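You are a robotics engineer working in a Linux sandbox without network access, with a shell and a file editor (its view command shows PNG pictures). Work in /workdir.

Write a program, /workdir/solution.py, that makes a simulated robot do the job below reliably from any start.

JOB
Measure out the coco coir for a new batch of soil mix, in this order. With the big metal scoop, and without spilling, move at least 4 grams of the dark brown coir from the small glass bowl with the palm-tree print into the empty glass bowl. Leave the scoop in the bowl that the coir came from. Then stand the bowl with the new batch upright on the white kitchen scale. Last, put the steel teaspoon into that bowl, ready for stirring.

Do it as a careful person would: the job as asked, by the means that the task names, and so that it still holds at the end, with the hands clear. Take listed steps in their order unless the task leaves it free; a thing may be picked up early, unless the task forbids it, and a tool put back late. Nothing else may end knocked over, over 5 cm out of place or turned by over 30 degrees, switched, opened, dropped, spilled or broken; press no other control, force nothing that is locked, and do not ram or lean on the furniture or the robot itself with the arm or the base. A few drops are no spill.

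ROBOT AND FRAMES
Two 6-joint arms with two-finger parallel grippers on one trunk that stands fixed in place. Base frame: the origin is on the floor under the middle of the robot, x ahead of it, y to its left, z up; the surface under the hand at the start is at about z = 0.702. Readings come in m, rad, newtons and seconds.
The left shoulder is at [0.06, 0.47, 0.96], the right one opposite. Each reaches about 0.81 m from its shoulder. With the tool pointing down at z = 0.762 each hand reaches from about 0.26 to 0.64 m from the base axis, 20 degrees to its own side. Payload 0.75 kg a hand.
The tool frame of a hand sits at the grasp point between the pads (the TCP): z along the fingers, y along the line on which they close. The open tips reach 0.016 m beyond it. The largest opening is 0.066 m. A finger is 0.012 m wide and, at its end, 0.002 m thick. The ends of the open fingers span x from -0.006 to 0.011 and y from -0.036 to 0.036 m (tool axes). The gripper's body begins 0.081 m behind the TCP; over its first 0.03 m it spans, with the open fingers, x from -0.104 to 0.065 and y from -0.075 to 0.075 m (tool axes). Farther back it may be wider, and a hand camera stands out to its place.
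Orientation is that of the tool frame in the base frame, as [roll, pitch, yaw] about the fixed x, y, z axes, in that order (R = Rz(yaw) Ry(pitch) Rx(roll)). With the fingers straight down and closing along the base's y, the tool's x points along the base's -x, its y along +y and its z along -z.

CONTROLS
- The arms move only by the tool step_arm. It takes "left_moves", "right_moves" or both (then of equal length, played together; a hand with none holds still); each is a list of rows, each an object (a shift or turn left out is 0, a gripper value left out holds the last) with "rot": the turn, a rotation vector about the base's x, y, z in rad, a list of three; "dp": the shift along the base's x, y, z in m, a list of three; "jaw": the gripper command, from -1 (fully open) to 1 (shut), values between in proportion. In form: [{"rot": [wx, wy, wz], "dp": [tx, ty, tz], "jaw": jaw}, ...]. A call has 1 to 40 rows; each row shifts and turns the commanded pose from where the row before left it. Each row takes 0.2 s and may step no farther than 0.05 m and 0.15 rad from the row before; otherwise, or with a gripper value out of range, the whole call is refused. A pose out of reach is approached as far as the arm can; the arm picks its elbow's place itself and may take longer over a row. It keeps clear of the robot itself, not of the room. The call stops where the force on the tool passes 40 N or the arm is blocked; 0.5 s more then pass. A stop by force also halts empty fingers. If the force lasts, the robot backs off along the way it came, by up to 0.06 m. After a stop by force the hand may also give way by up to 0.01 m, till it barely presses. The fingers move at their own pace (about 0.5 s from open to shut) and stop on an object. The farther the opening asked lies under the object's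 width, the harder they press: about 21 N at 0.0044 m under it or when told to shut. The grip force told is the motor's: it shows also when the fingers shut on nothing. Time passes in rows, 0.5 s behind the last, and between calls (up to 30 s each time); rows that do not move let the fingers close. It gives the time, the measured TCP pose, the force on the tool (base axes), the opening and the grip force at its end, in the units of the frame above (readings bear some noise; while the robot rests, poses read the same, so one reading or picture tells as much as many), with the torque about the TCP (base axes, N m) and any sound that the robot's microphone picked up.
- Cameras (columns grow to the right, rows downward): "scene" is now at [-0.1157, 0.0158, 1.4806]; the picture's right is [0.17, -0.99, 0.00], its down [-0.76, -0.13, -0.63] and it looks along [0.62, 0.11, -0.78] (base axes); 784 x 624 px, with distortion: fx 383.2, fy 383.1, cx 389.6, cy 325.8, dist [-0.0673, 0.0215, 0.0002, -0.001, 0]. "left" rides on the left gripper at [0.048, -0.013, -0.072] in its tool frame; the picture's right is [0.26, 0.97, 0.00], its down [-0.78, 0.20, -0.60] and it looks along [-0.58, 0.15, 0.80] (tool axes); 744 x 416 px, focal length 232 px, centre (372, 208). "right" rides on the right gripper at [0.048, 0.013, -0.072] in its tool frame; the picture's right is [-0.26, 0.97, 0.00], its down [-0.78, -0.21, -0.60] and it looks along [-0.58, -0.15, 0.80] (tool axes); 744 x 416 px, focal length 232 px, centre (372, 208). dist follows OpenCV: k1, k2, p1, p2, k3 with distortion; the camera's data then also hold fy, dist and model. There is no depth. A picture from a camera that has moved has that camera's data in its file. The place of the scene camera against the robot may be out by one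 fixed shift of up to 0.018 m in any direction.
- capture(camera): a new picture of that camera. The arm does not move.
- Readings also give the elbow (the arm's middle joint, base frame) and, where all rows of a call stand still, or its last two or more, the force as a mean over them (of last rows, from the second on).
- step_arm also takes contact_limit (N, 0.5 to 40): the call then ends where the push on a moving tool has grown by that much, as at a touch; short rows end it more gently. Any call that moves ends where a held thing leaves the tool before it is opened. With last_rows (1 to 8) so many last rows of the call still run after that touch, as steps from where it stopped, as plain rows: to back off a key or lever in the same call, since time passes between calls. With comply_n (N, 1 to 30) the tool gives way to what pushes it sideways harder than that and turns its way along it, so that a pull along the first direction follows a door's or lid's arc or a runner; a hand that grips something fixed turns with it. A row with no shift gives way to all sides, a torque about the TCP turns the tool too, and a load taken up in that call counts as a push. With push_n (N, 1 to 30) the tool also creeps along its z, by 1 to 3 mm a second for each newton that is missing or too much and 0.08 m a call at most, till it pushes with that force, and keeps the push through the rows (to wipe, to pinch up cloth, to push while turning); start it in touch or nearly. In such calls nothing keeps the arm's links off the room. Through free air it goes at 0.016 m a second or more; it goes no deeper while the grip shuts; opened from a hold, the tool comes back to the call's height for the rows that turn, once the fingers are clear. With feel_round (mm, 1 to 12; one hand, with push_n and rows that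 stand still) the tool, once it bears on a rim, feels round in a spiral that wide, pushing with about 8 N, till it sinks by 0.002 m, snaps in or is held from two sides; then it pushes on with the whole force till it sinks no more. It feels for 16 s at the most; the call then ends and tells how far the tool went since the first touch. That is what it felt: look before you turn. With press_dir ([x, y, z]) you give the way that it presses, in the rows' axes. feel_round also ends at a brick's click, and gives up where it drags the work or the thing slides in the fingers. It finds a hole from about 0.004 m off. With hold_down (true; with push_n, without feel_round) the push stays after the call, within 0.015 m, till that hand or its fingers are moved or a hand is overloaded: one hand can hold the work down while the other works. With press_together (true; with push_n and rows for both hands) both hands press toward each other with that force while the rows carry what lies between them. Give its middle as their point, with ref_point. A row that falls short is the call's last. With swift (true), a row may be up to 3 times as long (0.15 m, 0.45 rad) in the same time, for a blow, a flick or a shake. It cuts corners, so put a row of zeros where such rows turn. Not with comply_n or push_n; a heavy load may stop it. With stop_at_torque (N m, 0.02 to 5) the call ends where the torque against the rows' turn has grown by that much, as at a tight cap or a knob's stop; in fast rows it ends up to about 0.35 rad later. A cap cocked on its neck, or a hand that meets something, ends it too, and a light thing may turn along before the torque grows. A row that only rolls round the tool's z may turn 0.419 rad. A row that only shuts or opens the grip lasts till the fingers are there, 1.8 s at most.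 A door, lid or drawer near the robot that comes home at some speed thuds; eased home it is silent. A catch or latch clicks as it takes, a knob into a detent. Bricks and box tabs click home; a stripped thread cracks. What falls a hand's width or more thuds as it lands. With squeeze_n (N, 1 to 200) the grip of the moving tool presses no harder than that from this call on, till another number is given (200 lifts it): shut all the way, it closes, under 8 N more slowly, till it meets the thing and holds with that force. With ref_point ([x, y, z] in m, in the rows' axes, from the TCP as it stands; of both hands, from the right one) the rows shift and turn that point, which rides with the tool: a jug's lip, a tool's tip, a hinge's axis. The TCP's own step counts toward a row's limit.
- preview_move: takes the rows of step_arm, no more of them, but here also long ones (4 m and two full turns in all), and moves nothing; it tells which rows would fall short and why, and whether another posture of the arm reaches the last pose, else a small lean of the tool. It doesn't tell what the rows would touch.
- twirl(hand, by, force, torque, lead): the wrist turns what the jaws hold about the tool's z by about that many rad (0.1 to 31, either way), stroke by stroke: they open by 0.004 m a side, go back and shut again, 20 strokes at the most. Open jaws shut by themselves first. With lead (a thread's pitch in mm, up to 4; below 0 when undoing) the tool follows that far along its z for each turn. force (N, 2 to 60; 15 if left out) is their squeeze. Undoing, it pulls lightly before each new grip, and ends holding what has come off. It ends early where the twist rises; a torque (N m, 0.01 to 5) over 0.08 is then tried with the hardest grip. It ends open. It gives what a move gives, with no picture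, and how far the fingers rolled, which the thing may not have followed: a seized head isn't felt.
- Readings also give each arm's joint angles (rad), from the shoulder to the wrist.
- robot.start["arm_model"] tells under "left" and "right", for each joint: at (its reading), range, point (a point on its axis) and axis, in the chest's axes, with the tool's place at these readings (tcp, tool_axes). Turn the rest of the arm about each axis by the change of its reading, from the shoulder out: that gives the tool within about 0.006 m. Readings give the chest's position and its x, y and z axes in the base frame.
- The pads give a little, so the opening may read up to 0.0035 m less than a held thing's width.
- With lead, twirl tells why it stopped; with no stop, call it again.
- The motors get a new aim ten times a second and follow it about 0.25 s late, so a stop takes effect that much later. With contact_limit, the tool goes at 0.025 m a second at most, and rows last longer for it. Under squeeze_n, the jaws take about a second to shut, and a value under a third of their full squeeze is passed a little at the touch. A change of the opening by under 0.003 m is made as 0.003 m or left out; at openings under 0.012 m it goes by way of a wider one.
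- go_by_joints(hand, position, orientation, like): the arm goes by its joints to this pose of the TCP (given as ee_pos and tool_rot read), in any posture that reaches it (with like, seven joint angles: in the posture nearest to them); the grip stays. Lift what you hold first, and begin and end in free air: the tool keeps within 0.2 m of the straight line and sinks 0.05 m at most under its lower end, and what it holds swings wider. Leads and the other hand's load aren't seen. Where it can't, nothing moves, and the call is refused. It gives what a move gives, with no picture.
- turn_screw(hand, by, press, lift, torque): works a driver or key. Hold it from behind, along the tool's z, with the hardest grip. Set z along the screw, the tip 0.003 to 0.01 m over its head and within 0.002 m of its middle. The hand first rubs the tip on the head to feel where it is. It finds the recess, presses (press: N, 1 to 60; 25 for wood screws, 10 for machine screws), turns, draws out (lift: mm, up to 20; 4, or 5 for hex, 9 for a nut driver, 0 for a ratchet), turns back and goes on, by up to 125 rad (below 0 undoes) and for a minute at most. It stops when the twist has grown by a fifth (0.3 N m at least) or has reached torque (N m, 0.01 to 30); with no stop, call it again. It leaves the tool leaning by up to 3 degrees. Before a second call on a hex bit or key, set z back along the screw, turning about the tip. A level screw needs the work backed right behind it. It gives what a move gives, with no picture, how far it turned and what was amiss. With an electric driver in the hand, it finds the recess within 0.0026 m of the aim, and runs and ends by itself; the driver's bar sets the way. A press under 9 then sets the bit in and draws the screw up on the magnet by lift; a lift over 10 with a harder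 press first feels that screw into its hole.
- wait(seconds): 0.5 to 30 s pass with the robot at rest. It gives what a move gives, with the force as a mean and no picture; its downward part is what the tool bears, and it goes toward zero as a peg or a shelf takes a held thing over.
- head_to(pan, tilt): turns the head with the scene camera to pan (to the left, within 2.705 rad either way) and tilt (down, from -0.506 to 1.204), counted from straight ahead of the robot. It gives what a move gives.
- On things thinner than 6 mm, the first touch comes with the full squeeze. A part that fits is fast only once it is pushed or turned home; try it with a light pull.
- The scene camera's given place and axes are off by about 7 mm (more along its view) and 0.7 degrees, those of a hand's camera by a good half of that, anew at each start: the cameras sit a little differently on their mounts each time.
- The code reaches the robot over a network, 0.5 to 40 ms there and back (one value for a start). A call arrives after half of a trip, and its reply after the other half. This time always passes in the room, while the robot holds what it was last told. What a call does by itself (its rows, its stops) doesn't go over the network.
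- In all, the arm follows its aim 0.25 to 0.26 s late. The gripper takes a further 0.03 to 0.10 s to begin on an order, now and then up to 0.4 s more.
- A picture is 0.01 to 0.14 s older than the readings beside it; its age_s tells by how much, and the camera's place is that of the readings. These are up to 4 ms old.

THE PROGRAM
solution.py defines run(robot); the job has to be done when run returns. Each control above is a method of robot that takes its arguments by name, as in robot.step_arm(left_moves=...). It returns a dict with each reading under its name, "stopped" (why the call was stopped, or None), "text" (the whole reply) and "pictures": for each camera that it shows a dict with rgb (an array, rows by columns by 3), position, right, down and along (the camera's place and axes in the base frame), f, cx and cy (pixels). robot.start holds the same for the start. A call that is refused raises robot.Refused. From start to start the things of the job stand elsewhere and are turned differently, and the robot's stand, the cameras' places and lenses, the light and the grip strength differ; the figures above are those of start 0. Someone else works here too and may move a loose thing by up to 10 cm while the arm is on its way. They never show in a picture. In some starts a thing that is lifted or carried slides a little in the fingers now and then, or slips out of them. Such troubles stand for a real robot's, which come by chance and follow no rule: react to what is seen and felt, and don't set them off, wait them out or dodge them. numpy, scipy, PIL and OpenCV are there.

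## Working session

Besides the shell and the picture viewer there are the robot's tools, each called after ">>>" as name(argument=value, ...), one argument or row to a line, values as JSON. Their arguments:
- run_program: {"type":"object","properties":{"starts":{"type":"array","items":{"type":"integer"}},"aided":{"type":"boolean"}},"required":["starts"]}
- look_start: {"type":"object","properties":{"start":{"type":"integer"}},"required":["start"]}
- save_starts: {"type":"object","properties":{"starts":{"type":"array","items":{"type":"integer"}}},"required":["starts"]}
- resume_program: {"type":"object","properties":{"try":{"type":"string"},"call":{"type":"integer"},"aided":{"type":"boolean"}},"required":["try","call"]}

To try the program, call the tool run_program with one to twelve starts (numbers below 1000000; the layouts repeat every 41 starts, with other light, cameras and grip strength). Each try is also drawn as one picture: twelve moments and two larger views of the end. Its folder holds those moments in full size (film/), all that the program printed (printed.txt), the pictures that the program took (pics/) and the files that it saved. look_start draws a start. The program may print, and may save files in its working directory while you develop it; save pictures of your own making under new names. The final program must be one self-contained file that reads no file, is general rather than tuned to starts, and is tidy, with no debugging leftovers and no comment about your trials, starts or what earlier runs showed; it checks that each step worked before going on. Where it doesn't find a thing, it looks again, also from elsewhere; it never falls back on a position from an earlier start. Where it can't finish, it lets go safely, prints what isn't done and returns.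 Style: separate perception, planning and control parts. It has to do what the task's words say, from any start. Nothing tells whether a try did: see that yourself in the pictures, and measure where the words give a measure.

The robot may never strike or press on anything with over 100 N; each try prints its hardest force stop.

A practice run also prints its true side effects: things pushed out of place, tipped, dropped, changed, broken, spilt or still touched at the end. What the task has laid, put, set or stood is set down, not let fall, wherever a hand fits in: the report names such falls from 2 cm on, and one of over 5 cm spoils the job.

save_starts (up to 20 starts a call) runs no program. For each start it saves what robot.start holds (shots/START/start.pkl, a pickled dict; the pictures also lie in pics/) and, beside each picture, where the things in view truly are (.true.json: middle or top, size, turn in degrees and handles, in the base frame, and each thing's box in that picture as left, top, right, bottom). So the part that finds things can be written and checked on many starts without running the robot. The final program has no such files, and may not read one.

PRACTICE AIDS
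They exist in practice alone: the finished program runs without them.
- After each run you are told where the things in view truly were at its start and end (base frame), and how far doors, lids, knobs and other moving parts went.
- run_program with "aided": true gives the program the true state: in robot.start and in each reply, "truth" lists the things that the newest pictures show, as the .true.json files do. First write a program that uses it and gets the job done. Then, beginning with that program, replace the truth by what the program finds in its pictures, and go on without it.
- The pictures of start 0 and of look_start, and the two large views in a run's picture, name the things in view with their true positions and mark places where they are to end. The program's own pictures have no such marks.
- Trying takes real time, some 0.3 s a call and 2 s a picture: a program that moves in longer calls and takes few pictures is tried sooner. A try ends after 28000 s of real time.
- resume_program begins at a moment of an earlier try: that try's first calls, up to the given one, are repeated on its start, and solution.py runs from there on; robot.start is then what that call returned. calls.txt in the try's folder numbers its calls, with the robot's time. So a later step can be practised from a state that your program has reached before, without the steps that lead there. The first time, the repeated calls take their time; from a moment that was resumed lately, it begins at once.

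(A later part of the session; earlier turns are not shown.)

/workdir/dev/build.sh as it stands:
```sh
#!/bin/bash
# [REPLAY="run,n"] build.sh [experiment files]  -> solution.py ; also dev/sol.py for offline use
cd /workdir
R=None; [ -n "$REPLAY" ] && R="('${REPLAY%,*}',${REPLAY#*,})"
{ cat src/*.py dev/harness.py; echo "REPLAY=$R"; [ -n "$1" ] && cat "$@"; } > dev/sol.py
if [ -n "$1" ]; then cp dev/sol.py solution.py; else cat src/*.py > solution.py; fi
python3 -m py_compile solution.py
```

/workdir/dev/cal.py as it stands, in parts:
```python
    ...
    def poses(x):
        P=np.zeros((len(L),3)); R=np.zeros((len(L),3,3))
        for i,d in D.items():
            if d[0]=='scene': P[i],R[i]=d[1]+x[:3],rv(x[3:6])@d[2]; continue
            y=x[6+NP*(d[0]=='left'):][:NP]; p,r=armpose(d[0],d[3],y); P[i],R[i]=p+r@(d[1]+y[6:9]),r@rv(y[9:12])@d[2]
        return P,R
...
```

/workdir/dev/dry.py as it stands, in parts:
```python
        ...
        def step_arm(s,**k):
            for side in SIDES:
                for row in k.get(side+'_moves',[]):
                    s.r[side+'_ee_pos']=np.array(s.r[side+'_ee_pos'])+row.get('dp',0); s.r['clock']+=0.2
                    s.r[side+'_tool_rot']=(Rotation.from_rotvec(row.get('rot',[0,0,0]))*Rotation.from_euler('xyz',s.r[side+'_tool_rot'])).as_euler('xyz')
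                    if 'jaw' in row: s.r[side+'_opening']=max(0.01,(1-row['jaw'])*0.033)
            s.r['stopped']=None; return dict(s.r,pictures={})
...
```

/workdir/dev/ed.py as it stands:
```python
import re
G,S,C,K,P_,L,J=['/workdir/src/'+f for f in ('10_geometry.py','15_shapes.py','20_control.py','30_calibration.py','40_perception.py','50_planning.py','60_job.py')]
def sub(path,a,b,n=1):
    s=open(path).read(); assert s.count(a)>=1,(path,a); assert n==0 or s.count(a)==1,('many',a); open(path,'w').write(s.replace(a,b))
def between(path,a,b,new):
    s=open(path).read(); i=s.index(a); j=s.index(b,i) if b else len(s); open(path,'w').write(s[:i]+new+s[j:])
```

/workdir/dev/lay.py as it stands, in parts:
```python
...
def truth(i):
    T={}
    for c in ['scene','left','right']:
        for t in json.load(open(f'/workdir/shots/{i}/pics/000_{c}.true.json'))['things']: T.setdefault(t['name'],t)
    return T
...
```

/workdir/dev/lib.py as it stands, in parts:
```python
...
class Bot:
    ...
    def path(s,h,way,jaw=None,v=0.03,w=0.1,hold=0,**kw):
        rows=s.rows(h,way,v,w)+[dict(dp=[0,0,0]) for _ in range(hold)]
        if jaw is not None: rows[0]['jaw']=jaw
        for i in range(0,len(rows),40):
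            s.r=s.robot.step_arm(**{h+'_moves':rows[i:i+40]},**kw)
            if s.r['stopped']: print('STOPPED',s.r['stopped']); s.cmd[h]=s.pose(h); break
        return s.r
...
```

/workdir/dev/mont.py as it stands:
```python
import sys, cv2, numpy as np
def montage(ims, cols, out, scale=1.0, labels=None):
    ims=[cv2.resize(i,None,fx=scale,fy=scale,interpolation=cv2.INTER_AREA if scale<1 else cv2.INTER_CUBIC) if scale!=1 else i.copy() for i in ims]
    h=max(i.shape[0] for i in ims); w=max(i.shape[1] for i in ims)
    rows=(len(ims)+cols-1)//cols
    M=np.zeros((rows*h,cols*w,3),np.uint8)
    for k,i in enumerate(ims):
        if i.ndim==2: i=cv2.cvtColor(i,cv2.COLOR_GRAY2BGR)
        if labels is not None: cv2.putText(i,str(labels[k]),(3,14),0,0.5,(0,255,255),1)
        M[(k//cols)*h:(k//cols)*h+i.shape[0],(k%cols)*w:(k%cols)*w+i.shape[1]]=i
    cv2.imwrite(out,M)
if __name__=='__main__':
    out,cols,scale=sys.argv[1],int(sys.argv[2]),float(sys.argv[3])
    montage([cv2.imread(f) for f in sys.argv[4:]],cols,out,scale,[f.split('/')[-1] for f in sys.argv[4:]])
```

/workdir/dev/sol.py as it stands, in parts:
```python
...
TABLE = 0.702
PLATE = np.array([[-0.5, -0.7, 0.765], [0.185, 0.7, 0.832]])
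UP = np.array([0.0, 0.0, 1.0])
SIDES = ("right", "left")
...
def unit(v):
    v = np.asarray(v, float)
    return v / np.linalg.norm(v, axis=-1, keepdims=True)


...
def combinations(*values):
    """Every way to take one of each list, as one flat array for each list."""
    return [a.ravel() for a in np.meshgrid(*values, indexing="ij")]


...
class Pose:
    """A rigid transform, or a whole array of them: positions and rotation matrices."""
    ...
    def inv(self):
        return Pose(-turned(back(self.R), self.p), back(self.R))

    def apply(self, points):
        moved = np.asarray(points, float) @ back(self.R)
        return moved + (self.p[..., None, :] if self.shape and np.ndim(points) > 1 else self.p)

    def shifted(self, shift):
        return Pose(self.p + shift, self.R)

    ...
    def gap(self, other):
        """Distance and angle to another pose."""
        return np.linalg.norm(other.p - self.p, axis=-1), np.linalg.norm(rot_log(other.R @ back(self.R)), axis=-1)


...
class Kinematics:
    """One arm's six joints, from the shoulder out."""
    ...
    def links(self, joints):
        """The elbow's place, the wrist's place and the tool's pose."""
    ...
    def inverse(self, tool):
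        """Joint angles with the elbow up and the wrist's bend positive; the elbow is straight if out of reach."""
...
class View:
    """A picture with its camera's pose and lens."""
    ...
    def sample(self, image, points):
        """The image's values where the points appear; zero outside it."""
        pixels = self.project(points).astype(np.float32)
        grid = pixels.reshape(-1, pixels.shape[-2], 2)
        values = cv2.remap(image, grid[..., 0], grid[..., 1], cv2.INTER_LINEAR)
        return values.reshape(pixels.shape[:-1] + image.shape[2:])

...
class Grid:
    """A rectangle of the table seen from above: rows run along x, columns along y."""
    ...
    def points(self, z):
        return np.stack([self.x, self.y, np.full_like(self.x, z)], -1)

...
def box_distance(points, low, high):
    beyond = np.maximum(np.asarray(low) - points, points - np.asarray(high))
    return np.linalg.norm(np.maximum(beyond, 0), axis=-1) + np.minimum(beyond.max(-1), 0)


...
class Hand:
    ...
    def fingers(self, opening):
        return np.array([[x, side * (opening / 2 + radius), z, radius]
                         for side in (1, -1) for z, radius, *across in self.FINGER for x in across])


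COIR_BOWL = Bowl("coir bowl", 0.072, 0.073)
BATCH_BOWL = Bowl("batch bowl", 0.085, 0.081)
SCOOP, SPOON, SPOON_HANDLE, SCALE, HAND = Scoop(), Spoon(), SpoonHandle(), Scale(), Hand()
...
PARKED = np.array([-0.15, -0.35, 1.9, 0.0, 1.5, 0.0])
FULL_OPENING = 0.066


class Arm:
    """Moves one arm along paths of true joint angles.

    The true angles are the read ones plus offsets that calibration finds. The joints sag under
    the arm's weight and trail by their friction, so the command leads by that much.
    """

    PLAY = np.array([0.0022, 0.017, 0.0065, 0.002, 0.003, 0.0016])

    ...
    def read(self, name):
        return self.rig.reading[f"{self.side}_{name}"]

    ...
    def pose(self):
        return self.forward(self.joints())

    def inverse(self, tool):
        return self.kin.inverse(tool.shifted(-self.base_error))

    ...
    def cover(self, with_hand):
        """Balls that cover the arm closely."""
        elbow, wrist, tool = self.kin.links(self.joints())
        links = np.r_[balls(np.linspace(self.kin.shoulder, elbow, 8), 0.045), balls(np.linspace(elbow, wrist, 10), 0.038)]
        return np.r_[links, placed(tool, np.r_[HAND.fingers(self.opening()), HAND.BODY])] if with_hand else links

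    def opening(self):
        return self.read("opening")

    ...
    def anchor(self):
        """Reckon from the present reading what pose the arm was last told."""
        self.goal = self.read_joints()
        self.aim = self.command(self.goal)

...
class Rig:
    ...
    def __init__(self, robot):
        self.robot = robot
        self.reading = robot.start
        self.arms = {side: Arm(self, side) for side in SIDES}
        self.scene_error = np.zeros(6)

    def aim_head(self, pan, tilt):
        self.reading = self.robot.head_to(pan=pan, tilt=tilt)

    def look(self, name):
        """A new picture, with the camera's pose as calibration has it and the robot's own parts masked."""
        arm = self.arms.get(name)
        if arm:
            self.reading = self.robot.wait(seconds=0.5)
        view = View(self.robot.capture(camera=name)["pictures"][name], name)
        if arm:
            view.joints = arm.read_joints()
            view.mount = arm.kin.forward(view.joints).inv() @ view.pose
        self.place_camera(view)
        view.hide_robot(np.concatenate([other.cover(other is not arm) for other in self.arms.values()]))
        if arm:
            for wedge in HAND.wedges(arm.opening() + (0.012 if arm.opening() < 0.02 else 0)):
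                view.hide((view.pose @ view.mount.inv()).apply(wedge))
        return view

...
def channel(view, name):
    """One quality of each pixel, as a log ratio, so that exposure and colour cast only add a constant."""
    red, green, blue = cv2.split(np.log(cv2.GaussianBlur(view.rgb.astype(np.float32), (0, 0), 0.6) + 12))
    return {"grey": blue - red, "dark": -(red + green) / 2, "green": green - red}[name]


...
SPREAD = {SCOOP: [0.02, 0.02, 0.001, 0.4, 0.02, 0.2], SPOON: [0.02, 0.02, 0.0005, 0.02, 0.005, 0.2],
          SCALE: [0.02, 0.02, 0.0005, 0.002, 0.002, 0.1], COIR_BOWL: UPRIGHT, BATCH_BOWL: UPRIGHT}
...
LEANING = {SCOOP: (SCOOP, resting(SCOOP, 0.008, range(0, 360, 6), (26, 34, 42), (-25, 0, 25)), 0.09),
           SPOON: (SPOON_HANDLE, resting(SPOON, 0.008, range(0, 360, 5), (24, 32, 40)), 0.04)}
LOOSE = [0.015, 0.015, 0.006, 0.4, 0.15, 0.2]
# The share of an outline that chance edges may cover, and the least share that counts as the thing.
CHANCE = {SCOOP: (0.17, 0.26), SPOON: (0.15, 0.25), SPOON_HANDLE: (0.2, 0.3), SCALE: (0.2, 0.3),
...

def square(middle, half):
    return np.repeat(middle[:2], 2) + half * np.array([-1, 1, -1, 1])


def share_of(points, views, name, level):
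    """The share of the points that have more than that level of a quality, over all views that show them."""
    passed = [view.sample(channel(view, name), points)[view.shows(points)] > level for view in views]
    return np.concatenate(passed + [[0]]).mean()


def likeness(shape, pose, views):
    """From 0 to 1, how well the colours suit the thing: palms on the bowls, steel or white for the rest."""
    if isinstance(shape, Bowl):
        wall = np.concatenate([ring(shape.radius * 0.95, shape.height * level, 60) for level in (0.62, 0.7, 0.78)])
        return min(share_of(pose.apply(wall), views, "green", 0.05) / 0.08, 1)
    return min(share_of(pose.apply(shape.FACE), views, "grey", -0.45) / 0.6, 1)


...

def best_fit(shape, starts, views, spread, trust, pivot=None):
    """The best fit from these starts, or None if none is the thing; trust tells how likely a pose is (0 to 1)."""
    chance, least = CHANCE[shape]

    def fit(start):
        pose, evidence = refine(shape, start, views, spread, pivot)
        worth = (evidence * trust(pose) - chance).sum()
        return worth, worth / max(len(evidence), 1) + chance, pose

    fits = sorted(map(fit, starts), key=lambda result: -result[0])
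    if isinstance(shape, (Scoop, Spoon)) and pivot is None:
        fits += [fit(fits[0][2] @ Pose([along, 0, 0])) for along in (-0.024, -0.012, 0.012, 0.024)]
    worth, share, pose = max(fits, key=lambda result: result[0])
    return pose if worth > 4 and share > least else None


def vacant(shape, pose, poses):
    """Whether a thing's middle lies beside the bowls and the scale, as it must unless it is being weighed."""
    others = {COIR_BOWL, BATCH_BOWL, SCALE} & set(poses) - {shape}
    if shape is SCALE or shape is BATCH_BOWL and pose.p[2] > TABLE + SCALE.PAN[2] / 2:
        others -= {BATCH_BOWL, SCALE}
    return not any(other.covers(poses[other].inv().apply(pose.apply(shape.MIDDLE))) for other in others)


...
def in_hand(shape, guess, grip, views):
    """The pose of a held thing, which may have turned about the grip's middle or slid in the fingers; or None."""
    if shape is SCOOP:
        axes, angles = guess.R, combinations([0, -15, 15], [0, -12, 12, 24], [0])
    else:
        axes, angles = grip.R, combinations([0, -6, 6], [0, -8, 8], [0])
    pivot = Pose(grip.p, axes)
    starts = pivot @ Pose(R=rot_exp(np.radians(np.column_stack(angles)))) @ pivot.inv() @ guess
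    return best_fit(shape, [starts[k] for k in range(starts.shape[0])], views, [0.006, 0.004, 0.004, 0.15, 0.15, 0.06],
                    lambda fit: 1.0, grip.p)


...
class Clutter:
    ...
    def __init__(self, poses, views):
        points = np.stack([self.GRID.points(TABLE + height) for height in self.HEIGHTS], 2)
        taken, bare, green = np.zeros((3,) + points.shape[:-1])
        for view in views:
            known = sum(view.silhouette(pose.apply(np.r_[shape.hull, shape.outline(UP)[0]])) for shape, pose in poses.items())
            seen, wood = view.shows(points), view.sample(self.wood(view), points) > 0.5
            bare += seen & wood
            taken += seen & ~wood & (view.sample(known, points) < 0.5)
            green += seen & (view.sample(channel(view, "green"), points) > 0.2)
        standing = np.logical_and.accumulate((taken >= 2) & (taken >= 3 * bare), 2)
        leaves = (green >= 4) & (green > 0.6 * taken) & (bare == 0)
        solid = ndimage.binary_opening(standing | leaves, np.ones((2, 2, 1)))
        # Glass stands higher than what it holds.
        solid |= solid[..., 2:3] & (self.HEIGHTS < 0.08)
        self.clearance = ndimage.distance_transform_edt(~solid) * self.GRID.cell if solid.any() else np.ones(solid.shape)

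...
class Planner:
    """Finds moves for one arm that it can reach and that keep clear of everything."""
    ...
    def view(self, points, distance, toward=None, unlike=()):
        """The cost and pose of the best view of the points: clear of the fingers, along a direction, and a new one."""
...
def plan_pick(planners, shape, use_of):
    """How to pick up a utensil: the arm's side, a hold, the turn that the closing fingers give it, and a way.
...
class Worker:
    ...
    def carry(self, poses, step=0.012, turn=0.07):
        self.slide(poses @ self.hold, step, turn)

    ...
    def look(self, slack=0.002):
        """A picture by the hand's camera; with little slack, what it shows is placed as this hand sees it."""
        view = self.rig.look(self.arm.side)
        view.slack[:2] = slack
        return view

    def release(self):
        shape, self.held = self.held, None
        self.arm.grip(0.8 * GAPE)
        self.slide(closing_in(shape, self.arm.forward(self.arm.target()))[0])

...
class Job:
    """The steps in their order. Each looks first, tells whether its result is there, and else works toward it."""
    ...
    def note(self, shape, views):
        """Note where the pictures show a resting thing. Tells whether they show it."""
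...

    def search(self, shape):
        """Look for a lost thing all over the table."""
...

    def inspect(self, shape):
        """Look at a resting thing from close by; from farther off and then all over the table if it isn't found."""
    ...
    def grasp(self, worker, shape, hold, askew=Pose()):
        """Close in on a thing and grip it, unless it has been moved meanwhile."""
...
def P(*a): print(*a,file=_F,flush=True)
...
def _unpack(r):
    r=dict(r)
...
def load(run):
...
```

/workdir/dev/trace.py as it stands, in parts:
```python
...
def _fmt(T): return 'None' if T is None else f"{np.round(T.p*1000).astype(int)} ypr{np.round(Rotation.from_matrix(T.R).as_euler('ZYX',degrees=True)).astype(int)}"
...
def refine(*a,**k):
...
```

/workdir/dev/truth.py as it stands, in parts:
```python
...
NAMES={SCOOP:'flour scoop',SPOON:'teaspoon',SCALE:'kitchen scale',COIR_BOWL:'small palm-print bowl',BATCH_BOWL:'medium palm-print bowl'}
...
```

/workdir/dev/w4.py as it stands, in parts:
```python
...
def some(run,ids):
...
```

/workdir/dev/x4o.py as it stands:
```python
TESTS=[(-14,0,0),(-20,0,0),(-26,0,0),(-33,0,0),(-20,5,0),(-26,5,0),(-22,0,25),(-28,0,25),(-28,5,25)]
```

```bash
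cd /workdir; grep -E '^(test)|TROUBLE|Error' runs/026_start11/out.txt; tail -3 runs/026_start11/out.txt
```

```text
test -14 0 0 open 0.0151 c [35. -4.  1.] droop [0 0 0 1 2] call 75
test -20 0 0 open 0.0145 c [40. -3.  3.] droop [23 25] call 97
   TROUBLE 110 the right arm stopped: it fell short
   TROUBLE 122 the right arm stopped: it fell short
   TROUBLE 134 the right arm stopped: it fell short
   TROUBLE 146 the right arm stopped: it fell short
   TROUBLE 158 the right arm stopped: it fell short
   TROUBLE 159 the right arm stopped: it fell short
   TROUBLE 170 the right arm stopped: it fell short
   TROUBLE 182 the right arm stopped: it fell short
   TROUBLE 194 the right arm stopped: it fell short
   TROUBLE 206 the right arm stopped: it fell short
   TROUBLE 207 the right arm stopped: it fell short
   TROUBLE 219 the right arm stopped: it fell short
   TROUBLE 231 the right arm stopped: it fell short
   TROUBLE 243 the right arm stopped: it fell short
   TROUBLE 244 the right arm stopped: it fell short
   TROUBLE 243 the right arm stopped: it fell short
   TROUBLE 244 the right arm stopped: it fell short
peak MB 365 cpu 52
```

```bash
cd /workdir; export OMP_NUM_THREADS=1 OPENBLAS_NUM_THREADS=1; cat > dev/x5.py <<'E'
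def _rel(self):
    w=self.right; t=self.rig.robot.truth[NAMES[SCOOP]]; T=w.arm.pose()
    c=T.inv().apply(np.array(t['centre'])); h=T.inv().apply(np.array(t['handles'][0])); d=unit(c-h)
    return np.degrees(np.arctan2(d[2],abs(d[0]))),c
def _fill(self):
    global NUDGE
    w=self.right; self.inspect(SCOOP); home=self.poses[SCOOP]
    side,hold0,askew,way=plan_pick([w.plan],SCOOP,Planner.scoop_use)
    P('hold0',_fmt(hold0),way is None)
    for k,(nudge,dx) in enumerate(TESTS):
        NUDGE=nudge
        if k: self.note(SCOOP,[w.look(0.0003),self.rig.look('scene')])
        hold=hold0.shifted([dx/1000,0,0])
        if SQUEEZE: self.rig.robot.step_arm(right_moves=[{'dp':[0,0,0]}],squeeze_n=SQUEEZE)
        self.grasp(w,SCOOP,hold)
        a0,c0=_rel(self); op=w.arm.opening(); w.carry(w.origin.shifted(UP*0.07)); out=[_rel(self)[0]-a0]
        for amp in (0.02,0.04,0.07):
            if abs(out[-1])>15: break
            rows=[{'dp':[0,0,amp]},{'dp':[0,0,0]},{'dp':[0,0,-amp]},{'dp':[0,0,0]}]*2
            self.rig.reading=self.rig.robot.step_arm(right_moves=rows,swift=True); out.append(_rel(self)[0]-a0)
        P('test',nudge,dx,'open',op,w.arm.opening(),'gf',w.arm.read('gripper_force'),'c',np.round(c0*1000),'droop',np.round(out).astype(int),'call',self.rig.robot.n,'t',round(self.rig.reading['clock']))
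        w.arm.anchor(); w.carry(home,0.005); w.release()
    raise EndOfLog
Job.fill=_fill
_run1=run
def run(robot):
    try: _run1(robot)
    except EndOfLog: pass
E
echo "SQUEEZE=0;TESTS=[(0.009,0),(0,-3),(0,-9),(0,-15)]*3" > dev/x4o.py; REPLAY=022_start11,61 dev/build.sh dev/truth.py dev/trace.py dev/x4o.py dev/x5.py
```

```text
(no output)
```

>>> resume_program(
  try="022_start11",
  call=61,
  aided=true,
)

```text
start 11: the program ran to its end; ended at 780 s after 367 calls; force stops 1, the hardest at 40 N; side effects: none; picture: runs/027_start11/film.png
truly, at the start (base frame, m): flour scoop middle [0.293, -0.381, 0.723], turned 113.0 degrees; small palm-print bowl middle [0.46, -0.22, 0.738], turned -90.0 degrees; medium palm-print bowl middle [0.37, -0.05, 0.742], turned -90.0 degrees; kitchen scale pan top [0.338, 0.14, 0.72], turned -90.0 degrees; teaspoon middle [0.48, 0.05, 0.709], turned -90.0 degrees; kitchen scale middle [0.32, 0.14, 0.711], turned -90.0 degrees; kitchen scale tare button middle [0.234, 0.085, 0.721], slid to -0.0 (shut 0.0, open 0.002); small nursery pot middle [0.495, -0.42, 0.744], turned -90.0 degrees; potted climbing plant middle [0.69, -0.37, 0.815], turned -90.0 degrees; small flamingo bowl middle [0.61, 0.195, 0.738], turned -35.0 degrees; plain glass tumbler middle [0.515, 0.325, 0.745], turned -20.0 degrees
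truly, at the end (base frame, m): flour scoop middle [0.319, -0.403, 0.723], turned 115.0 degrees; small palm-print bowl middle [0.46, -0.22, 0.738], turned -90.0 degrees; medium palm-print bowl middle [0.37, -0.05, 0.742], turned -90.0 degrees; kitchen scale pan top [0.338, 0.14, 0.72], turned -90.0 degrees; teaspoon middle [0.48, 0.05, 0.709], turned -90.0 degrees; small nursery pot middle [0.495, -0.42, 0.744], turned -90.0 degrees; wooden spoon middle [0.25, -0.7, 0.71], turned -90.0 degrees; plain glass tumbler middle [0.515, 0.325, 0.745], turned -20.0 degrees
truly, parts that move: kitchen scale tare button slides from 0 (shut) to 2 (open) mm: -0 at the start, -0 to -0 on the way, -0 at the end
T: 103 the right arm stopped: it fell short
T: 123 the right arm stopped: stopped in row 6 (right hand): the held thing l
T: 135 the scoop isn't in the fingers
T: 209 the scoop isn't where it was
T: 265 the right arm stopped: stopped in row 6 (right hand): the held thing l
T: 308 the right arm stopped: stopped in row 17 (right hand): the force on th
T: 362 the scoop isn't where it was last seen
T: 378 the scoop isn't in the fingers
T: 405 the scoop can't be picked up where it lies
T: 412 the scoop can't be picked up where it lies
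T: 419 the scoop can't be picked up where it lies
T: 426 the scoop can't be picked up where it lies
Stopped, since the scoop can't be picked up where it lies. Not done: moving the coir into the empty bowl; leaving the scoop in the coir bowl; standing the batch on the scale; putting the teaspoon in.
```

```bash
cd /workdir; grep -E '^(test|hold0)|TROUBLE|Error' runs/027_start11/out.txt; tail -1 runs/027_start11/out.txt;  echo "SQUEEZE=21;TESTS=[(0.009,0),(0,-3),(0,-9),(0,-15)]*3" > dev/x4o.py; REPLAY=022_start4,61 dev/build.sh dev/truth.py dev/trace.py dev/x4o.py dev/x5.py; grep -v '#' runs/022_start4/out.txt | head -6
```

```text
hold0 [-12   0   0] ypr[  0   0 180] True
test 0.009 0 open 0.0166 0.0166 gf 21.2 c [34. -3.  2.] droop [0 0 0 0] call 76 t 178
test 0 -3 open 0.0162 0.0162 gf 21.3 c [37. -3.  2.] droop [0 1 1 3] call 95 t 205
   TROUBLE 103 the right arm stopped: it fell short
hold0 [60 36 14] ypr[ -4  20 169] False
   TROUBLE 123 the right arm stopped: stopped in row 6 (right hand): the held thing left the tool; the commanded pose is now the measured one
hold0 [-15   0   0] ypr[  3 -10 165] True
   TROUBLE 135 the scoop isn't in the fingers
hold0 [-15   0   0] ypr[  3 -10 165] True
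test 0.009 0 open 0.0172 0.017 gf 21.0 c [32. -3.  9.] droop [5 6 6 6] call 160 t 321
test 0 -3 open 0.016 0.016 gf 21.5 c [38. -3.  9.] droop [ 1  0  1 10] call 179 t 347
test 0 -9 open 0.0147 0.0147 gf 20.8 c [44. -4. 10.] droop [-1  0  0  0] call 198 t 374
   TROUBLE 209 the scoop isn't where it was
hold0 [-12   0   0] ypr[-175   19 -164] True
test 0.009 0 open 0.0158 0.0172 gf 20.6 c [-30.   3.  14.] droop [27] call 231 t 425
test 0 -3 open 0.0158 0.0153 gf 21.0 c [-35.   4.  18.] droop [10 11 17] call 249 t 454
   TROUBLE 265 the right arm stopped: stopped in row 6 (right hand): the held thing left the tool; the commanded pose is now the measured one
hold0 [-12   0   0] ypr[  0   0 180] True
test 0.009 0 open 0.0149 0.0147 gf 21.1 c [35. -3.  1.] droop [10 26] call 289 t 517
test 0 -3 open 0.0147 0.0145 gf 21.7 c [36. -3.  1.] droop [13 14 16] call 307 t 541
   TROUBLE 308 the right arm stopped: stopped in row 17 (right hand): the force on the tool passed its limit at 40 N (the readings are from after the stop); the commanded pose is now the measured one
   TROUBLE 362 the scoop isn't where it was last seen
hold0 [ 60 -36  14] ypr[180   0 155] False
   TROUBLE 378 the scoop isn't in the fingers
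   TROUBLE 405 the scoop can't be picked up where it lies
   TROUBLE 412 the scoop can't be picked up where it lies
   TROUBLE 419 the scoop can't be picked up where it lies
   TROUBLE 426 the scoop can't be picked up where it lies
peak MB 447 cpu 123
[0 v0 t0] survey
[54 v17 t88] fill
[54 v17 t88] inspect scoop
[61 v20 t123] take scoop
[61 v20 t123] grasp scoop
   -> right open 0.0165 planned [-17   0   0] ypr[  0 -20 180] err [ 4.3    0.381 -1.515]
```

>>> resume_program(
  try="022_start4",
  call=61,
  aided=true,
)

```text
start 4: the program ran to its end; ended at 531 s after 272 calls; force stops 0; side effects: none; picture: runs/028_start4/film.png
truly, at the start (base frame, m): flour scoop middle [0.263, -0.176, 0.723], turned 87.0 degrees; small palm-print bowl middle [0.46, -0.152, 0.738], turned 120.0 degrees; medium palm-print bowl middle [0.381, 0.055, 0.742], turned -2.0 degrees; kitchen scale pan top [0.388, 0.24, 0.72], turned -90.0 degrees; teaspoon middle [0.588, 0.11, 0.709], turned -135.0 degrees; kitchen scale middle [0.37, 0.24, 0.711], turned -90.0 degrees; kitchen scale tare button middle [0.284, 0.185, 0.721], slid to -0.0 (shut 0.0, open 0.002); small nursery pot middle [0.545, -0.32, 0.744], turned -90.0 degrees; plain glass tumbler middle [0.565, 0.425, 0.745], turned -20.0 degrees; small flamingo bowl middle [0.66, 0.295, 0.738], turned -35.0 degrees
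truly, at the end (base frame, m): flour scoop middle [0.252, -0.193, 0.723], turned 85.0 degrees; small palm-print bowl middle [0.485, -0.144, 0.738], turned 94.0 degrees; medium palm-print bowl middle [0.381, 0.055, 0.742], turned -2.0 degrees; kitchen scale pan top [0.388, 0.24, 0.72], turned -90.0 degrees; teaspoon middle [0.588, 0.11, 0.709], turned -135.0 degrees; small nursery pot middle [0.545, -0.32, 0.744], turned -90.0 degrees; kitchen scale tare button middle [0.284, 0.185, 0.721], slid to -0.0 (shut 0.0, open 0.002); potted climbing plant middle [0.74, -0.27, 0.815], turned -90.0 degrees; plain glass tumbler middle [0.565, 0.425, 0.745], turned -20.0 degrees; wooden spoon middle [0.3, -0.6, 0.71], turned -90.0 degrees; kitchen scale middle [0.37, 0.24, 0.711], turned -90.0 degrees
truly, parts that move: kitchen scale tare button slides from 0 (shut) to 2 (open) mm: -0 at the start, -0 to -0 on the way, -0 at the end
T: 86 the right arm stopped: it fell short
```

```bash
cd /workdir; grep -E '^(test|hold0)|TROUBLE|Error' runs/028_start4/out.txt; tail -1 runs/028_start4/out.txt
```

```text
hold0 [-17   0   0] ypr[  0 -20 180] True
test 0.009 0 open 0.0167 0.0167 gf 18.9 c [32. -2. 14.] droop [0 0 0 0] call 77 t 172
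   TROUBLE 86 the right arm stopped: it fell short
hold0 [30 36 14] ypr[  0   0 155] False
test 0.009 0 open 0.0025 0.0024 gf 18.9 c [-14.  26.  29.] droop [ 0 -1 -1 -1] call 110 t 221
test 0 -3 open 0.0024 0.0024 gf 19.7 c [-10.  26.  30.] droop [-1 -1  0 -1] call 130 t 248
test 0 -9 open 0.0024 0.0023 gf 18.7 c [-3. 26. 29.] droop [0 0 0 0] call 150 t 274
test 0 -15 open 0.0024 0.0023 gf 20.5 c [ 5. 26. 28.] droop [0 0 0 0] call 170 t 301
test 0.009 0 open 0.0022 0.0022 gf 19.5 c [-11.  26.  31.] droop [ 0 -1  0 -1] call 190 t 330
test 0 -3 open 0.0024 0.0023 gf 18.8 c [-10.  27.  29.] droop [-1 -1 -1 -2] call 210 t 357
test 0 -9 open 0.0031 0.0025 gf 17.0 c [-1. 26. 25.] droop [0 0 0 0] call 230 t 386
test 0 -15 open 0.0023 0.0024 gf 18.8 c [ 1. 26. 28.] droop [1 0 0 1] call 250 t 413
test 0.009 0 open 0.0024 0.0023 gf 18.3 c [-12.  27.  29.] droop [-1  0  0  0] call 270 t 441
test 0 -3 open 0.0021 0.0021 gf 18.9 c [-6. 27. 30.] droop [0 1 0 0] call 290 t 470
test 0 -9 open 0.0025 0.0025 gf 18.9 c [-8. 26. 29.] droop [-1  0  0 -1] call 310 t 497
test 0 -15 open 0.0022 0.0022 gf 18.6 c [ 3. 27. 29.] droop [ 0 -1  0  0] call 330 t 524
peak MB 390 cpu 51
```

```bash
cd /workdir; export OMP_NUM_THREADS=1 OPENBLAS_NUM_THREADS=1; sed -n '/TROUBLE 308/,/TROUBLE 412/p' runs/027_start11/out.txt | cut -c1-170; python3 - <<'E'
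import pickle
for run,n in (('027_start11',103),('028_start4',86)):
    D=pickle.load(open(f'/workdir/runs/{run}/log.pkl','rb')); r=D['calls'][n-1][2]; print(len(D['calls'][n-1][1]['right_moves']),[l for l in r['text'].split('\n') if 'reach' in l or 'right_joint' in l or 'right_ee' in l])
E
python3 dev/mont.py view/a.png 2 1.0 $(ls runs/027_start11/pics/*right.png | tail -2)
```

```text
   TROUBLE 308 the right arm stopped: stopped in row 17 (right hand): the force on the tool passed its limit at 40 N (the readings are from after the stop); the commanded
[310 v75 t548] inspect scoop
   #31 locate scoop v75-77 None ev - other 0.23/125  0.6s
   #32 locate scoop v75-79 None ev - other 0.18/219  0.7s
   #33 locate scoop v76-81 None ev - other 0.17/307  0.7s
   #34 locate scoop v78-83 None ev - other 0.23/191  0.7s
   #35 locate scoop v80-85 None ev - other 0.23/183  0.7s
   #36 find scoop v86-94 None ev - other 0.20/540  4.4s
   TROUBLE 362 the scoop isn't where it was last seen
[364 v95 t646] inspect scoop
   #37 locate scoop v95-97 None ev - other 0.31/67  0.5s
   #38 locate scoop v95-99 [ 230 -232  726] ypr[ 84   0 -17] ev 0.39/108 other 0.35/116 moved [ -73  196 -106] 146deg 0.7s
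hold0 [ 60 -36  14] ypr[180   0 155] False
[375 v100 t661] grasp scoop
   TROUBLE 378 the scoop isn't in the fingers
[380 v100 t681] inspect scoop
   #39 locate scoop v100-102 None ev - other 0.19/254  0.6s
   #40 locate scoop v100-104 None ev - other 0.18/389  0.8s
   #41 locate scoop v101-106 None ev - other 0.27/129  0.6s
   #42 locate scoop v103-108 None ev - other 0.24/193  0.6s
   #43 locate scoop v105-110 [ 160 -124  726] ypr[97  0  0] ev 0.30/124 other 0.28/128 moved [-111  106  -73] 166deg 0.6s
   TROUBLE 405 the scoop can't be picked up where it lies
[405 v111 t720] inspect scoop
   #44 locate scoop v111-113 [169 -90 725] ypr[ 92   0 -13] ev 0.34/98 other 0.27/104 moved [11 35  0] 14deg 0.5s
   TROUBLE 412 the scoop can't be picked up where it lies
29 ['right_ee_pos: [0.2699, -0.3448, 0.7828]', 'right_joint angles: [0.583, 0.08, 0.0, 2.672, -0.349, 0.161, -1.031]', "right hand out of reach, approached as far as the arm can: row 28 (row 28: the arm would meet the robot's body; short by 0.034 m and 0.07 rad)"]
11 ['right_ee_pos: [0.2477, -0.1307, 0.7881]', 'right_joint angles: [1.194, 0.609, 0.0, 1.689, -0.274, 1.171, -0.079]', "right hand out of reach, approached as far as the arm can: row 10 (row 10: the arm would meet the robot's body; short by 0.023 m and 0.0 rad)"]
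```

View /workdir/view/a.png

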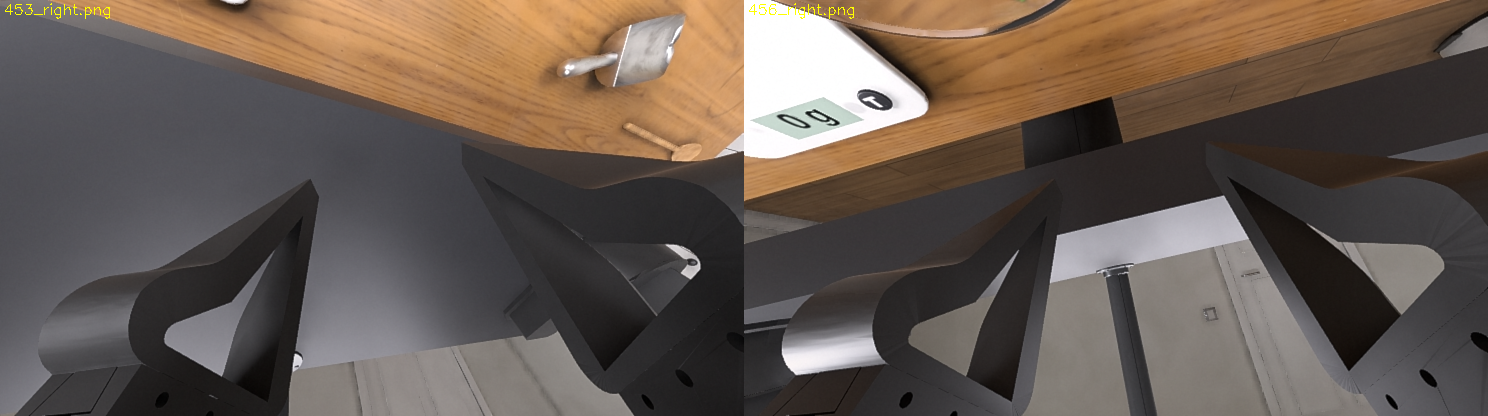

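```bash
cd /workdir; export OMP_NUM_THREADS=1 OPENBLAS_NUM_THREADS=1; cat > dev/w7.py <<'E'
import sys,glob,pickle; sys.path.insert(0,'/workdir/dev')
from sol import *
def parts(kin,q,op):
    e,w,T=kin.links(q); out={}
    for n,b in (('fing',HAND.fingers(op)),('body',HAND.BODY)):
        X=T.apply(b[:,:3]); d=box_distance(X,*PLATE)-b[:,3]; out[n]=(round(d.min()*1000),np.round(b[d.argmin(),:3]*1000).astype(int).tolist())
    out['fore']=round((box_distance(np.linspace(w,e,20),*PLATE)-0.04).min()*1000)
    return out
near=[]
for run in sorted(glob.glob('/workdir/runs/0[12]*')):
    if run.split('/')[-1]<'017': continue
    try: D=pickle.load(open(f'{run}/log.pkl','rb'))
    except Exception: continue
    kin={s:Kinematics(s,D['start']) for s in SIDES}; seen=set()
    for k,(n,kw,r) in enumerate(D['calls'],1):
        for s in SIDES:
            if f'{s}_moves' not in kw: continue
            T=Pose(r[f'{s}_ee_pos'],Rotation.from_euler('xyz',r[f'{s}_tool_rot']).as_matrix()); q=kin[s].inverse(T); p=parts(kin[s],q,r[f'{s}_opening'])
            bad=[l for l in r['text'].split('\n') if "robot's body" in l]
            key=tuple(np.round(T.p,2))
            if bad and key not in seen: print(run[-12:],k,s,np.round(T.p,3),np.round(q,2),p,bad[0][-45:]); seen.add(key)
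            elif not bad and min(p['fing'][0],p['body'][0])<32: near.append((min(p['fing'][0],p['body'][0]),run[-12:],k,p))
for x in sorted(near,key=lambda x:x[0])[:14]: print(x)
E
python3 dev/w7.py 2>&1 | cut -c1-260
```

```text
s/021_start8 107 right [0.203 0.062 0.823] [ 1.38  0.66  1.44 -0.27  0.76 -1.03] {'fing': (-1, [-2, 16, -25]), 'body': (42, [-18, 58, -100]), 'fore': 139}  robot's body; short by 0.004 m and 0.07 rad)
/026_start11 110 right [ 0.28  -0.348  0.794] [ 0.59  0.03  2.75 -1.84  0.12  0.49] {'fing': (22, [-3, 36, -65]), 'body': (9, [-18, 58, -100]), 'fore': 107} robot's body; short by 0.006 m and 0.017 rad)
/026_start11 122 right [ 0.282 -0.35   0.796] [ 0.61  0.03  2.77 -2.12  0.17  0.74] {'fing': (22, [-3, 36, -65]), 'body': (6, [-18, 58, -100]), 'fore': 104}  robot's body; short by 0.01 m and 0.035 rad)
/026_start11 170 right [ 0.285 -0.366  0.794] [ 0.52  0.02  2.8  -2.38  0.16  1.06] {'fing': (23, [-3, 36, -65]), 'body': (5, [-18, 58, -100]), 'fore': 103} robot's body; short by 0.004 m and 0.017 rad)
/027_start11 103 right [ 0.27  -0.345  0.783] [ 0.58  0.08  2.67 -0.35  0.16 -1.03] {'fing': (19, [-3, 36, -65]), 'body': (12, [-18, 58, -100]), 'fore': 110}  robot's body; short by 0.034 m and 0.07 rad)
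s/028_start4 86 right [ 0.248 -0.131  0.788] [ 1.19  0.61  1.69 -0.27  1.17 -0.08] {'fing': (4, [-3, 36, -65]), 'body': (10, [-18, 58, -100]), 'fore': 105} e robot's body; short by 0.023 m and 0.0 rad)
(-8, 's/021_start8', 472, {'fing': (36, [22, -24, -65]), 'body': (-8, [23, -58, -118]), 'fore': 53})
(-6, 's/018_start3', 188, {'fing': (67, [-3, 25, -65]), 'body': (-6, [-92, 9, -94]), 'fore': 108})
(-6, 's/018_start3', 189, {'fing': (67, [-3, 25, -65]), 'body': (-6, [-92, 9, -94]), 'fore': 108})
(-5, 's/018_start3', 186, {'fing': (67, [-3, 25, -65]), 'body': (-5, [-92, 9, -94]), 'fore': 109})
(-5, 's/018_start3', 187, {'fing': (67, [-3, 25, -65]), 'body': (-5, [-92, 9, -94]), 'fore': 109})
(-5, 's/018_start3', 193, {'fing': (66, [-3, 25, -65]), 'body': (-5, [-92, 9, -94]), 'fore': 108})
(-5, 's/021_start8', 471, {'fing': (33, [22, -24, -65]), 'body': (-5, [23, -58, -100]), 'fore': 83})
(-5, 's/021_start8', 473, {'fing': (32, [22, -32, -65]), 'body': (-5, [23, -58, -118]), 'fore': 55})
(-5, '/027_start11', 263, {'fing': (26, [22, -36, -65]), 'body': (-5, [23, -58, -118]), 'fore': 65})
(-4, '/027_start11', 264, {'fing': (36, [22, -25, -65]), 'body': (-4, [23, -58, -118]), 'fore': 65})
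(-3, '/027_start11', 261, {'fing': (23, [22, -36, -65]), 'body': (-3, [23, -58, -100]), 'fore': 83})
(-2, 's/018_start3', 203, {'fing': (47, [-3, -32, -65]), 'body': (-2, [-92, -9, -112]), 'fore': 96})
(-2, 's/021_start8', 474, {'fing': (19, [22, -32, -65]), 'body': (-2, [-18, -58, -100]), 'fore': 93})
(-2, '/026_start11', 98, {'fing': (36, [-3, 25, -65]), 'body': (-2, [-18, 58, -100]), 'fore': 84})
```

```bash
cd /workdir; cat runs/02[12]*/out.txt runs/028*/out.txt | grep -E '#[0-9]+ (locate|in_hand|find)' | grep -v None | python3 -c "
import sys,re,collections,numpy as np
d=collections.defaultdict(list)
for l in sys.stdin:
    m=re.search(r'#\d+ (\w+) (.*?) v\d+-\d+ \[\s*(-?\d+)\s+(-?\d+)\s+(-?\d+)\].* ev ([\d.]+)/(\d+)',l)
    if m: d[(m[1],m[2],'up' if int(m[5])>(740 if m[2]=='scoop' else 712) else 'table')].append((float(m[6]),int(m[7])))
for k,v in sorted(d.items()):
    v=np.array(v); print(k,len(v),'ev',np.sort(v[:,0])[:4],np.median(v[:,0]),'n',np.sort(v[:,1])[:3])
"
```

```text
('find', 'batch bowl', 'table') 16 ev [0.41 0.42 0.43 0.47] 0.5 n [616. 616. 702.]
('find', 'coir bowl', 'table') 14 ev [0.32 0.35 0.37 0.37] 0.38 n [854. 856. 882.]
('find', 'scale', 'table') 26 ev [0.51 0.52 0.53 0.53] 0.565 n [594. 596. 614.]
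('find', 'scoop', 'table') 14 ev [0.53 0.54 0.55 0.55] 0.56 n [704. 748. 754.]
('find', 'teaspoon', 'table') 14 ev [0.43 0.45 0.45 0.46] 0.47 n [ 945.  946. 1000.]
('in_hand', 'batch bowl', 'up') 18 ev [0.42 0.46 0.47 0.49] 0.525 n [179. 197. 206.]
('in_hand', 'scoop', 'up') 57 ev [0.34 0.38 0.4  0.41] 0.51 n [167. 195. 199.]
('locate', 'batch bowl', 'table') 49 ev [0.37 0.4  0.41 0.41] 0.52 n [117. 118. 120.]
('locate', 'batch bowl', 'up') 34 ev [0.33 0.34 0.35 0.35] 0.47 n [89. 94. 96.]
('locate', 'coir bowl', 'table') 48 ev [0.25 0.26 0.27 0.28] 0.41 n [100. 100. 101.]
('locate', 'scale', 'table') 36 ev [0.4  0.44 0.51 0.52] 0.6 n [132. 143. 147.]
('locate', 'scoop', 'table') 61 ev [0.5  0.51 0.51 0.51] 0.56 n [100. 101. 101.]
('locate', 'scoop', 'up') 15 ev [0.32 0.36 0.38 0.39] 0.43 n [138. 185. 188.]
('locate', 'teaspoon', 'table') 20 ev [0.48 0.49 0.5  0.51] 0.555 n [ 95. 106. 111.]
('locate', 'teaspoon', 'up') 7 ev [0.32 0.4  0.42 0.45] 0.45 n [108. 162. 162.]
```

```bash
cd /workdir; cat dev/t4.py dev/lay.py dev/dry.py | head -120; cp -r src dev/src_0815
```

```text
from lay import *
import time,pickle
for i in (map(int,sys.argv[1:]) if sys.argv[1:] else range(41)):
    rig,w,T=layout(i); park(rig); R,L=planners(rig,w); t0=time.time()
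    if 'teaspoon' in T: w.poses[SPOON]=flat(T['teaspoon'])
    msg=f"{i:2d} {w.poses[BATCH_BOWL].p[:2]} "
    try:
      for n in range(3):
        side,hold,sk,way=plan_pick([R],SCOOP,Planner.scoop_use); msg+='W' if hold.p[0]>0 else 'n'
        if way is None: break
        w.poses[SCOOP]=way[-1]
    except Trouble as e: print(msg,e); continue
    msg=msg.ljust(22)+f"{angles(hold)} {time.time()-t0:2.0f}s "
    for droop,roll in ((0,0),(6,4),(12,4),(20,0),(10,-10)):
        h=Pose(hold.p)@Pose(R=rot_x(np.radians(roll))@rot_y(np.radians(-droop)))@Pose(R=hold.R)
        st,c=R.strokes(h); b=R.beddings(h)[1].min(); msg+=f"| {c.min():4.1f} b{b:4.1f}"
    print(msg,flush=True)
import sys,json,pickle; sys.path.insert(0,'/workdir/dev')
from sol import *
class Cyl:
    def __init__(s,r,h): s.r=r; s.h=h
    def distance(s,p):
        a=np.hypot(p[...,0],p[...,1])-s.r; b=p[...,2]-s.h
        return np.hypot(np.maximum(a,0),np.maximum(b,0))+np.minimum(np.maximum(a,b),0)
def truth(i):
    T={}
    for c in ['scene','left','right']:
        for t in json.load(open(f'/workdir/shots/{i}/pics/000_{c}.true.json'))['things']: T.setdefault(t['name'],t)
    return T
def flat(t,dyaw=0): return Pose(np.r_[t['centre'][:2],TABLE],rot_z(np.radians(t['yaw']+dyaw)))
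class FakeRobot:
    def __init__(s,i): s.start=pickle.load(open(f'/workdir/shots/{i}/start.pkl','rb'))
def layout(i):
    T=truth(i); rig=Rig(FakeRobot(i)); w=World()
    if not all(n in T for n in('flour scoop','small palm-print bowl','medium palm-print bowl','kitchen scale')): return None
    w.poses[COIR_BOWL]=flat(T['small palm-print bowl'],90); w.poses[BATCH_BOWL]=flat(T['medium palm-print bowl'],90)
    w.poses[SCALE]=flat(T['kitchen scale'],90); w.poses[SCOOP]=flat(T['flour scoop'],180)@Pose([-0.02,0,0.022])
    w.poses[Cyl(0.048,0.085)]=w.poses[COIR_BOWL].shifted([0.035,-0.2,0]); w.poses[Cyl(0.14,0.226)]=w.poses[COIR_BOWL].shifted([0.23,-0.15,0])
    w.poses[Cyl(0.072,0.073)]=w.poses[BATCH_BOWL].shifted([0.24,0.245,0]); w.poses[Cyl(0.114,0.113)]=w.poses[BATCH_BOWL].shifted([0.43,-0.055,0])
    return rig,w,T
def planners(rig,w): return [Planner(rig.arms[a],rig.arms[b],w) for a,b in (SIDES,SIDES[::-1])]
def park(rig):
    r=dict(rig.reading)
    for s,a in rig.arms.items():
        t=a.kin.forward(PARKED); r[s+'_ee_pos']=t.p; r[s+'_tool_rot']=Rotation.from_matrix(t.R).as_euler('xyz')
    rig.reading=r
    for a in rig.arms.values(): a.anchor()
def angles(h):
    z=h.R[:,2]; return f"lean {np.degrees(np.arcsin(z[0])):3.0f} roll {np.degrees(np.arctan2(z[1],-z[2])):3.0f} flip {int(h.R[0,0]<0)}"
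# dry run with a perfect fake arm, to catch crashes before using the simulator
from lay import *
import sol
for i in map(int,sys.argv[1:]):
    rig,w,T=layout(i)
    class R(FakeRobot):
        Refused=type('Refused',(Exception,),{})
        def __init__(s,i):
            super().__init__(i); s.start['truth']=list(T.values()); s.r=dict(s.start)
        def step_arm(s,**k):
            for side in SIDES:
                for row in k.get(side+'_moves',[]):
                    s.r[side+'_ee_pos']=np.array(s.r[side+'_ee_pos'])+row.get('dp',0); s.r['clock']+=0.2
                    s.r[side+'_tool_rot']=(Rotation.from_rotvec(row.get('rot',[0,0,0]))*Rotation.from_euler('xyz',s.r[side+'_tool_rot'])).as_euler('xyz')
                    if 'jaw' in row: s.r[side+'_opening']=max(0.01,(1-row['jaw'])*0.033)
            s.r['stopped']=None; return dict(s.r,pictures={})
        def wait(s,**k): return s.step_arm()
        head_to=wait
        def capture(s,camera): return s.start
    sol.calibrate=lambda *a:None; sol.locate=lambda shape,poses,*a:poses[shape]; sol.dump=lambda *r:None
    sol.find=lambda shape,*a:true_pose(shape,T); sol.in_hand=lambda s,g,*a:g; sol.coir_grams=lambda *a:9; C0=sol.Clutter.__init__; sol.Clutter.__init__=lambda s,p,v,C0=C0:C0(s,p,[])
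    sol.Worker.grips=lambda s:True; sol.run(R(i)); print('ok')
```

```bash
cd /workdir; export OMP_NUM_THREADS=1 OPENBLAS_NUM_THREADS=1; python3 - <<'E'
import sys; sys.path.insert(0,'dev')
from ed import *
# colours
sub(P_,'''    return {"grey": blue - red, "dark": -(red + green) / 2, "green": green - red}[name]''','''    return {"grey": blue - red, "dark": -(red + green) / 2, "leaf": green - red, "palm": green - (red + blue) / 2}[name]''')
sub(P_,'''share_of(pose.apply(wall), views, "green", 0.05) / 0.08''','''share_of(pose.apply(wall), views, "palm", 0.22) / 0.05''')
sub(P_,'''channel(view, "green"), points) > 0.2''','''channel(view, "leaf"), points) > 0.2''')
sub(C,'''FULL_OPENING = 0.066

''','''FULL_OPENING = 0.066
WOOD = np.array([1.0, 0.743, 0.49])


def white_balance(view):
    """Gains for red, green and blue with which the table shows in the usual colour of its wood."""
    colours = view.sample(view.rgb, Grid(0.22, 0.55, -0.4, 0.35, 0.005).points(TABLE)).reshape(-1, 3).astype(float)
    wood = colours[(colours[:, 0] > 1.5 * colours[:, 2]) & (colours[:, 0] > 60)]
    return np.clip(WOOD / np.median(wood / wood[:, :1], axis=0), 0.8, 1.25) if len(wood) > 200 else np.ones(3)

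''')
sub(C,'''        self.scene_error = np.zeros(6)

    def aim''','''        self.scene_error = np.zeros(6)
        self.gains = {name: white_balance(View(picture, name)) for name, picture in robot.start["pictures"].items()}

    def aim''')
sub(C,'''[name], name)
        if arm:
            view.joints''','''[name], name)
        view.rgb = cv2.transform(view.rgb, np.diag(self.gains[name]))
        if arm:
            view.joints''')
# acceptance
between(P_,'# The share of an outline that chance','\n\ndef square','''# The share of an outline that chance edges may cover.
CHANCE = {SCOOP: 0.17, SPOON: 0.15, SPOON_HANDLE: 0.2, SCALE: 0.2, COIR_BOWL: 0.1, BATCH_BOWL: 0.1}
''')
between(P_,'def best_fit','def vacant','''def best_fit(shape, starts, views, spread, trust, pivot=None):
    """The best fit from these starts, or None if none is the thing; trust tells how likely a pose is (0 to 1).

    A utensil on the table shows its whole outline clearly, so more is asked of it.
    """
    def fit(start):
        pose, evidence = refine(shape, start, views, spread, pivot)
        worth = (evidence * trust(pose) - CHANCE[shape]).sum()
        return worth, worth / max(len(evidence), 1), pose

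    fits = sorted(map(fit, starts), key=lambda result: -result[0])
    if isinstance(shape, (Scoop, Spoon)) and pivot is None:
        fits += [fit(fits[0][2] @ Pose([along, 0, 0])) for along in (-0.024, -0.012, 0.012, 0.024)]
    worth, excess, pose = max(fits, key=lambda result: result[0])
    lying = shape in LEANING and spread is SPREAD[shape]
    return pose if worth > 4 and excess > (0.2 if lying else 0.09) else None


''')
sub(P_,'combinations([0, -15, 15], [0, -12, 12, 24], [0])','combinations([0, -15, 15], [0, -12, 12, 24, 36, 48, 60], [0])')
E
dev/build.sh dev/truth.py dev/trace.py
cat > dev/w8.py <<'E'
import sys,glob,pickle; sys.path.insert(0,'/workdir/dev')
from w4 import *; import sol
for run in sys.argv[1:]:
    D=pickle.load(open(f'/workdir/runs/{run}/log.pkl','rb')); s=run+' '; n=0
    gains={nm:white_balance(View(p,nm)) for nm,p in sol._unpack(D['start'])['pictures'].items()}
    for name,sh,args,ids,res in D['fits']:
        if name!='in_hand' or sh!='scoop' or n>=5: continue
        n+=1; V,_=some(run,ids)
        for v in V: v.rgb=cv2.transform(v.rgb,np.diag(gains[v.name]))
        g,grip=Pose(*args[0]),Pose(*args[1]); full=in_hand(SCOOP,g,grip,V); own=in_hand(SCOOP,g,grip,V[2:])
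        f=lambda a,b:'None' if a is None or b is None else f'{np.degrees(a.gap(b)[1]):.0f}'
        t=V[-1].truth['flour scoop']; d=unit(np.array(t['centre'])-t['handles'][0])
        s+=f"| moved {f(g,full)} own {f(own,full)} truth {np.degrees(np.arccos(d@full.R[:,0])) if full else -1:.0f} "
    print(s,flush=True)
E
python3 dev/w8.py 022_start5 022_start11 022_start4 022_start8 022_start9 022_start10 022_start18 021_start2 021_start3 021_start8 | grep -v '#'
```

```text
Traceback (most recent call last):
  File "/workdir/dev/w8.py", line 10, in <module>
    g,grip=Pose(*args[0]),Pose(*args[1]); full=in_hand(SCOOP,g,grip,V); own=in_hand(SCOOP,g,grip,V[2:])
                                               ~~~~~~~^^^^^^^^^^^^^^^^
  File "/workdir/dev/sol.py", line 2032, in g
    r=f(shape,*a); ids=[VIEWS.index(v) for v in views]
                        ~~~~~~~~~~~^^^
ValueError: <sol.View object at 0x7efce98a5f30> is not in list
```

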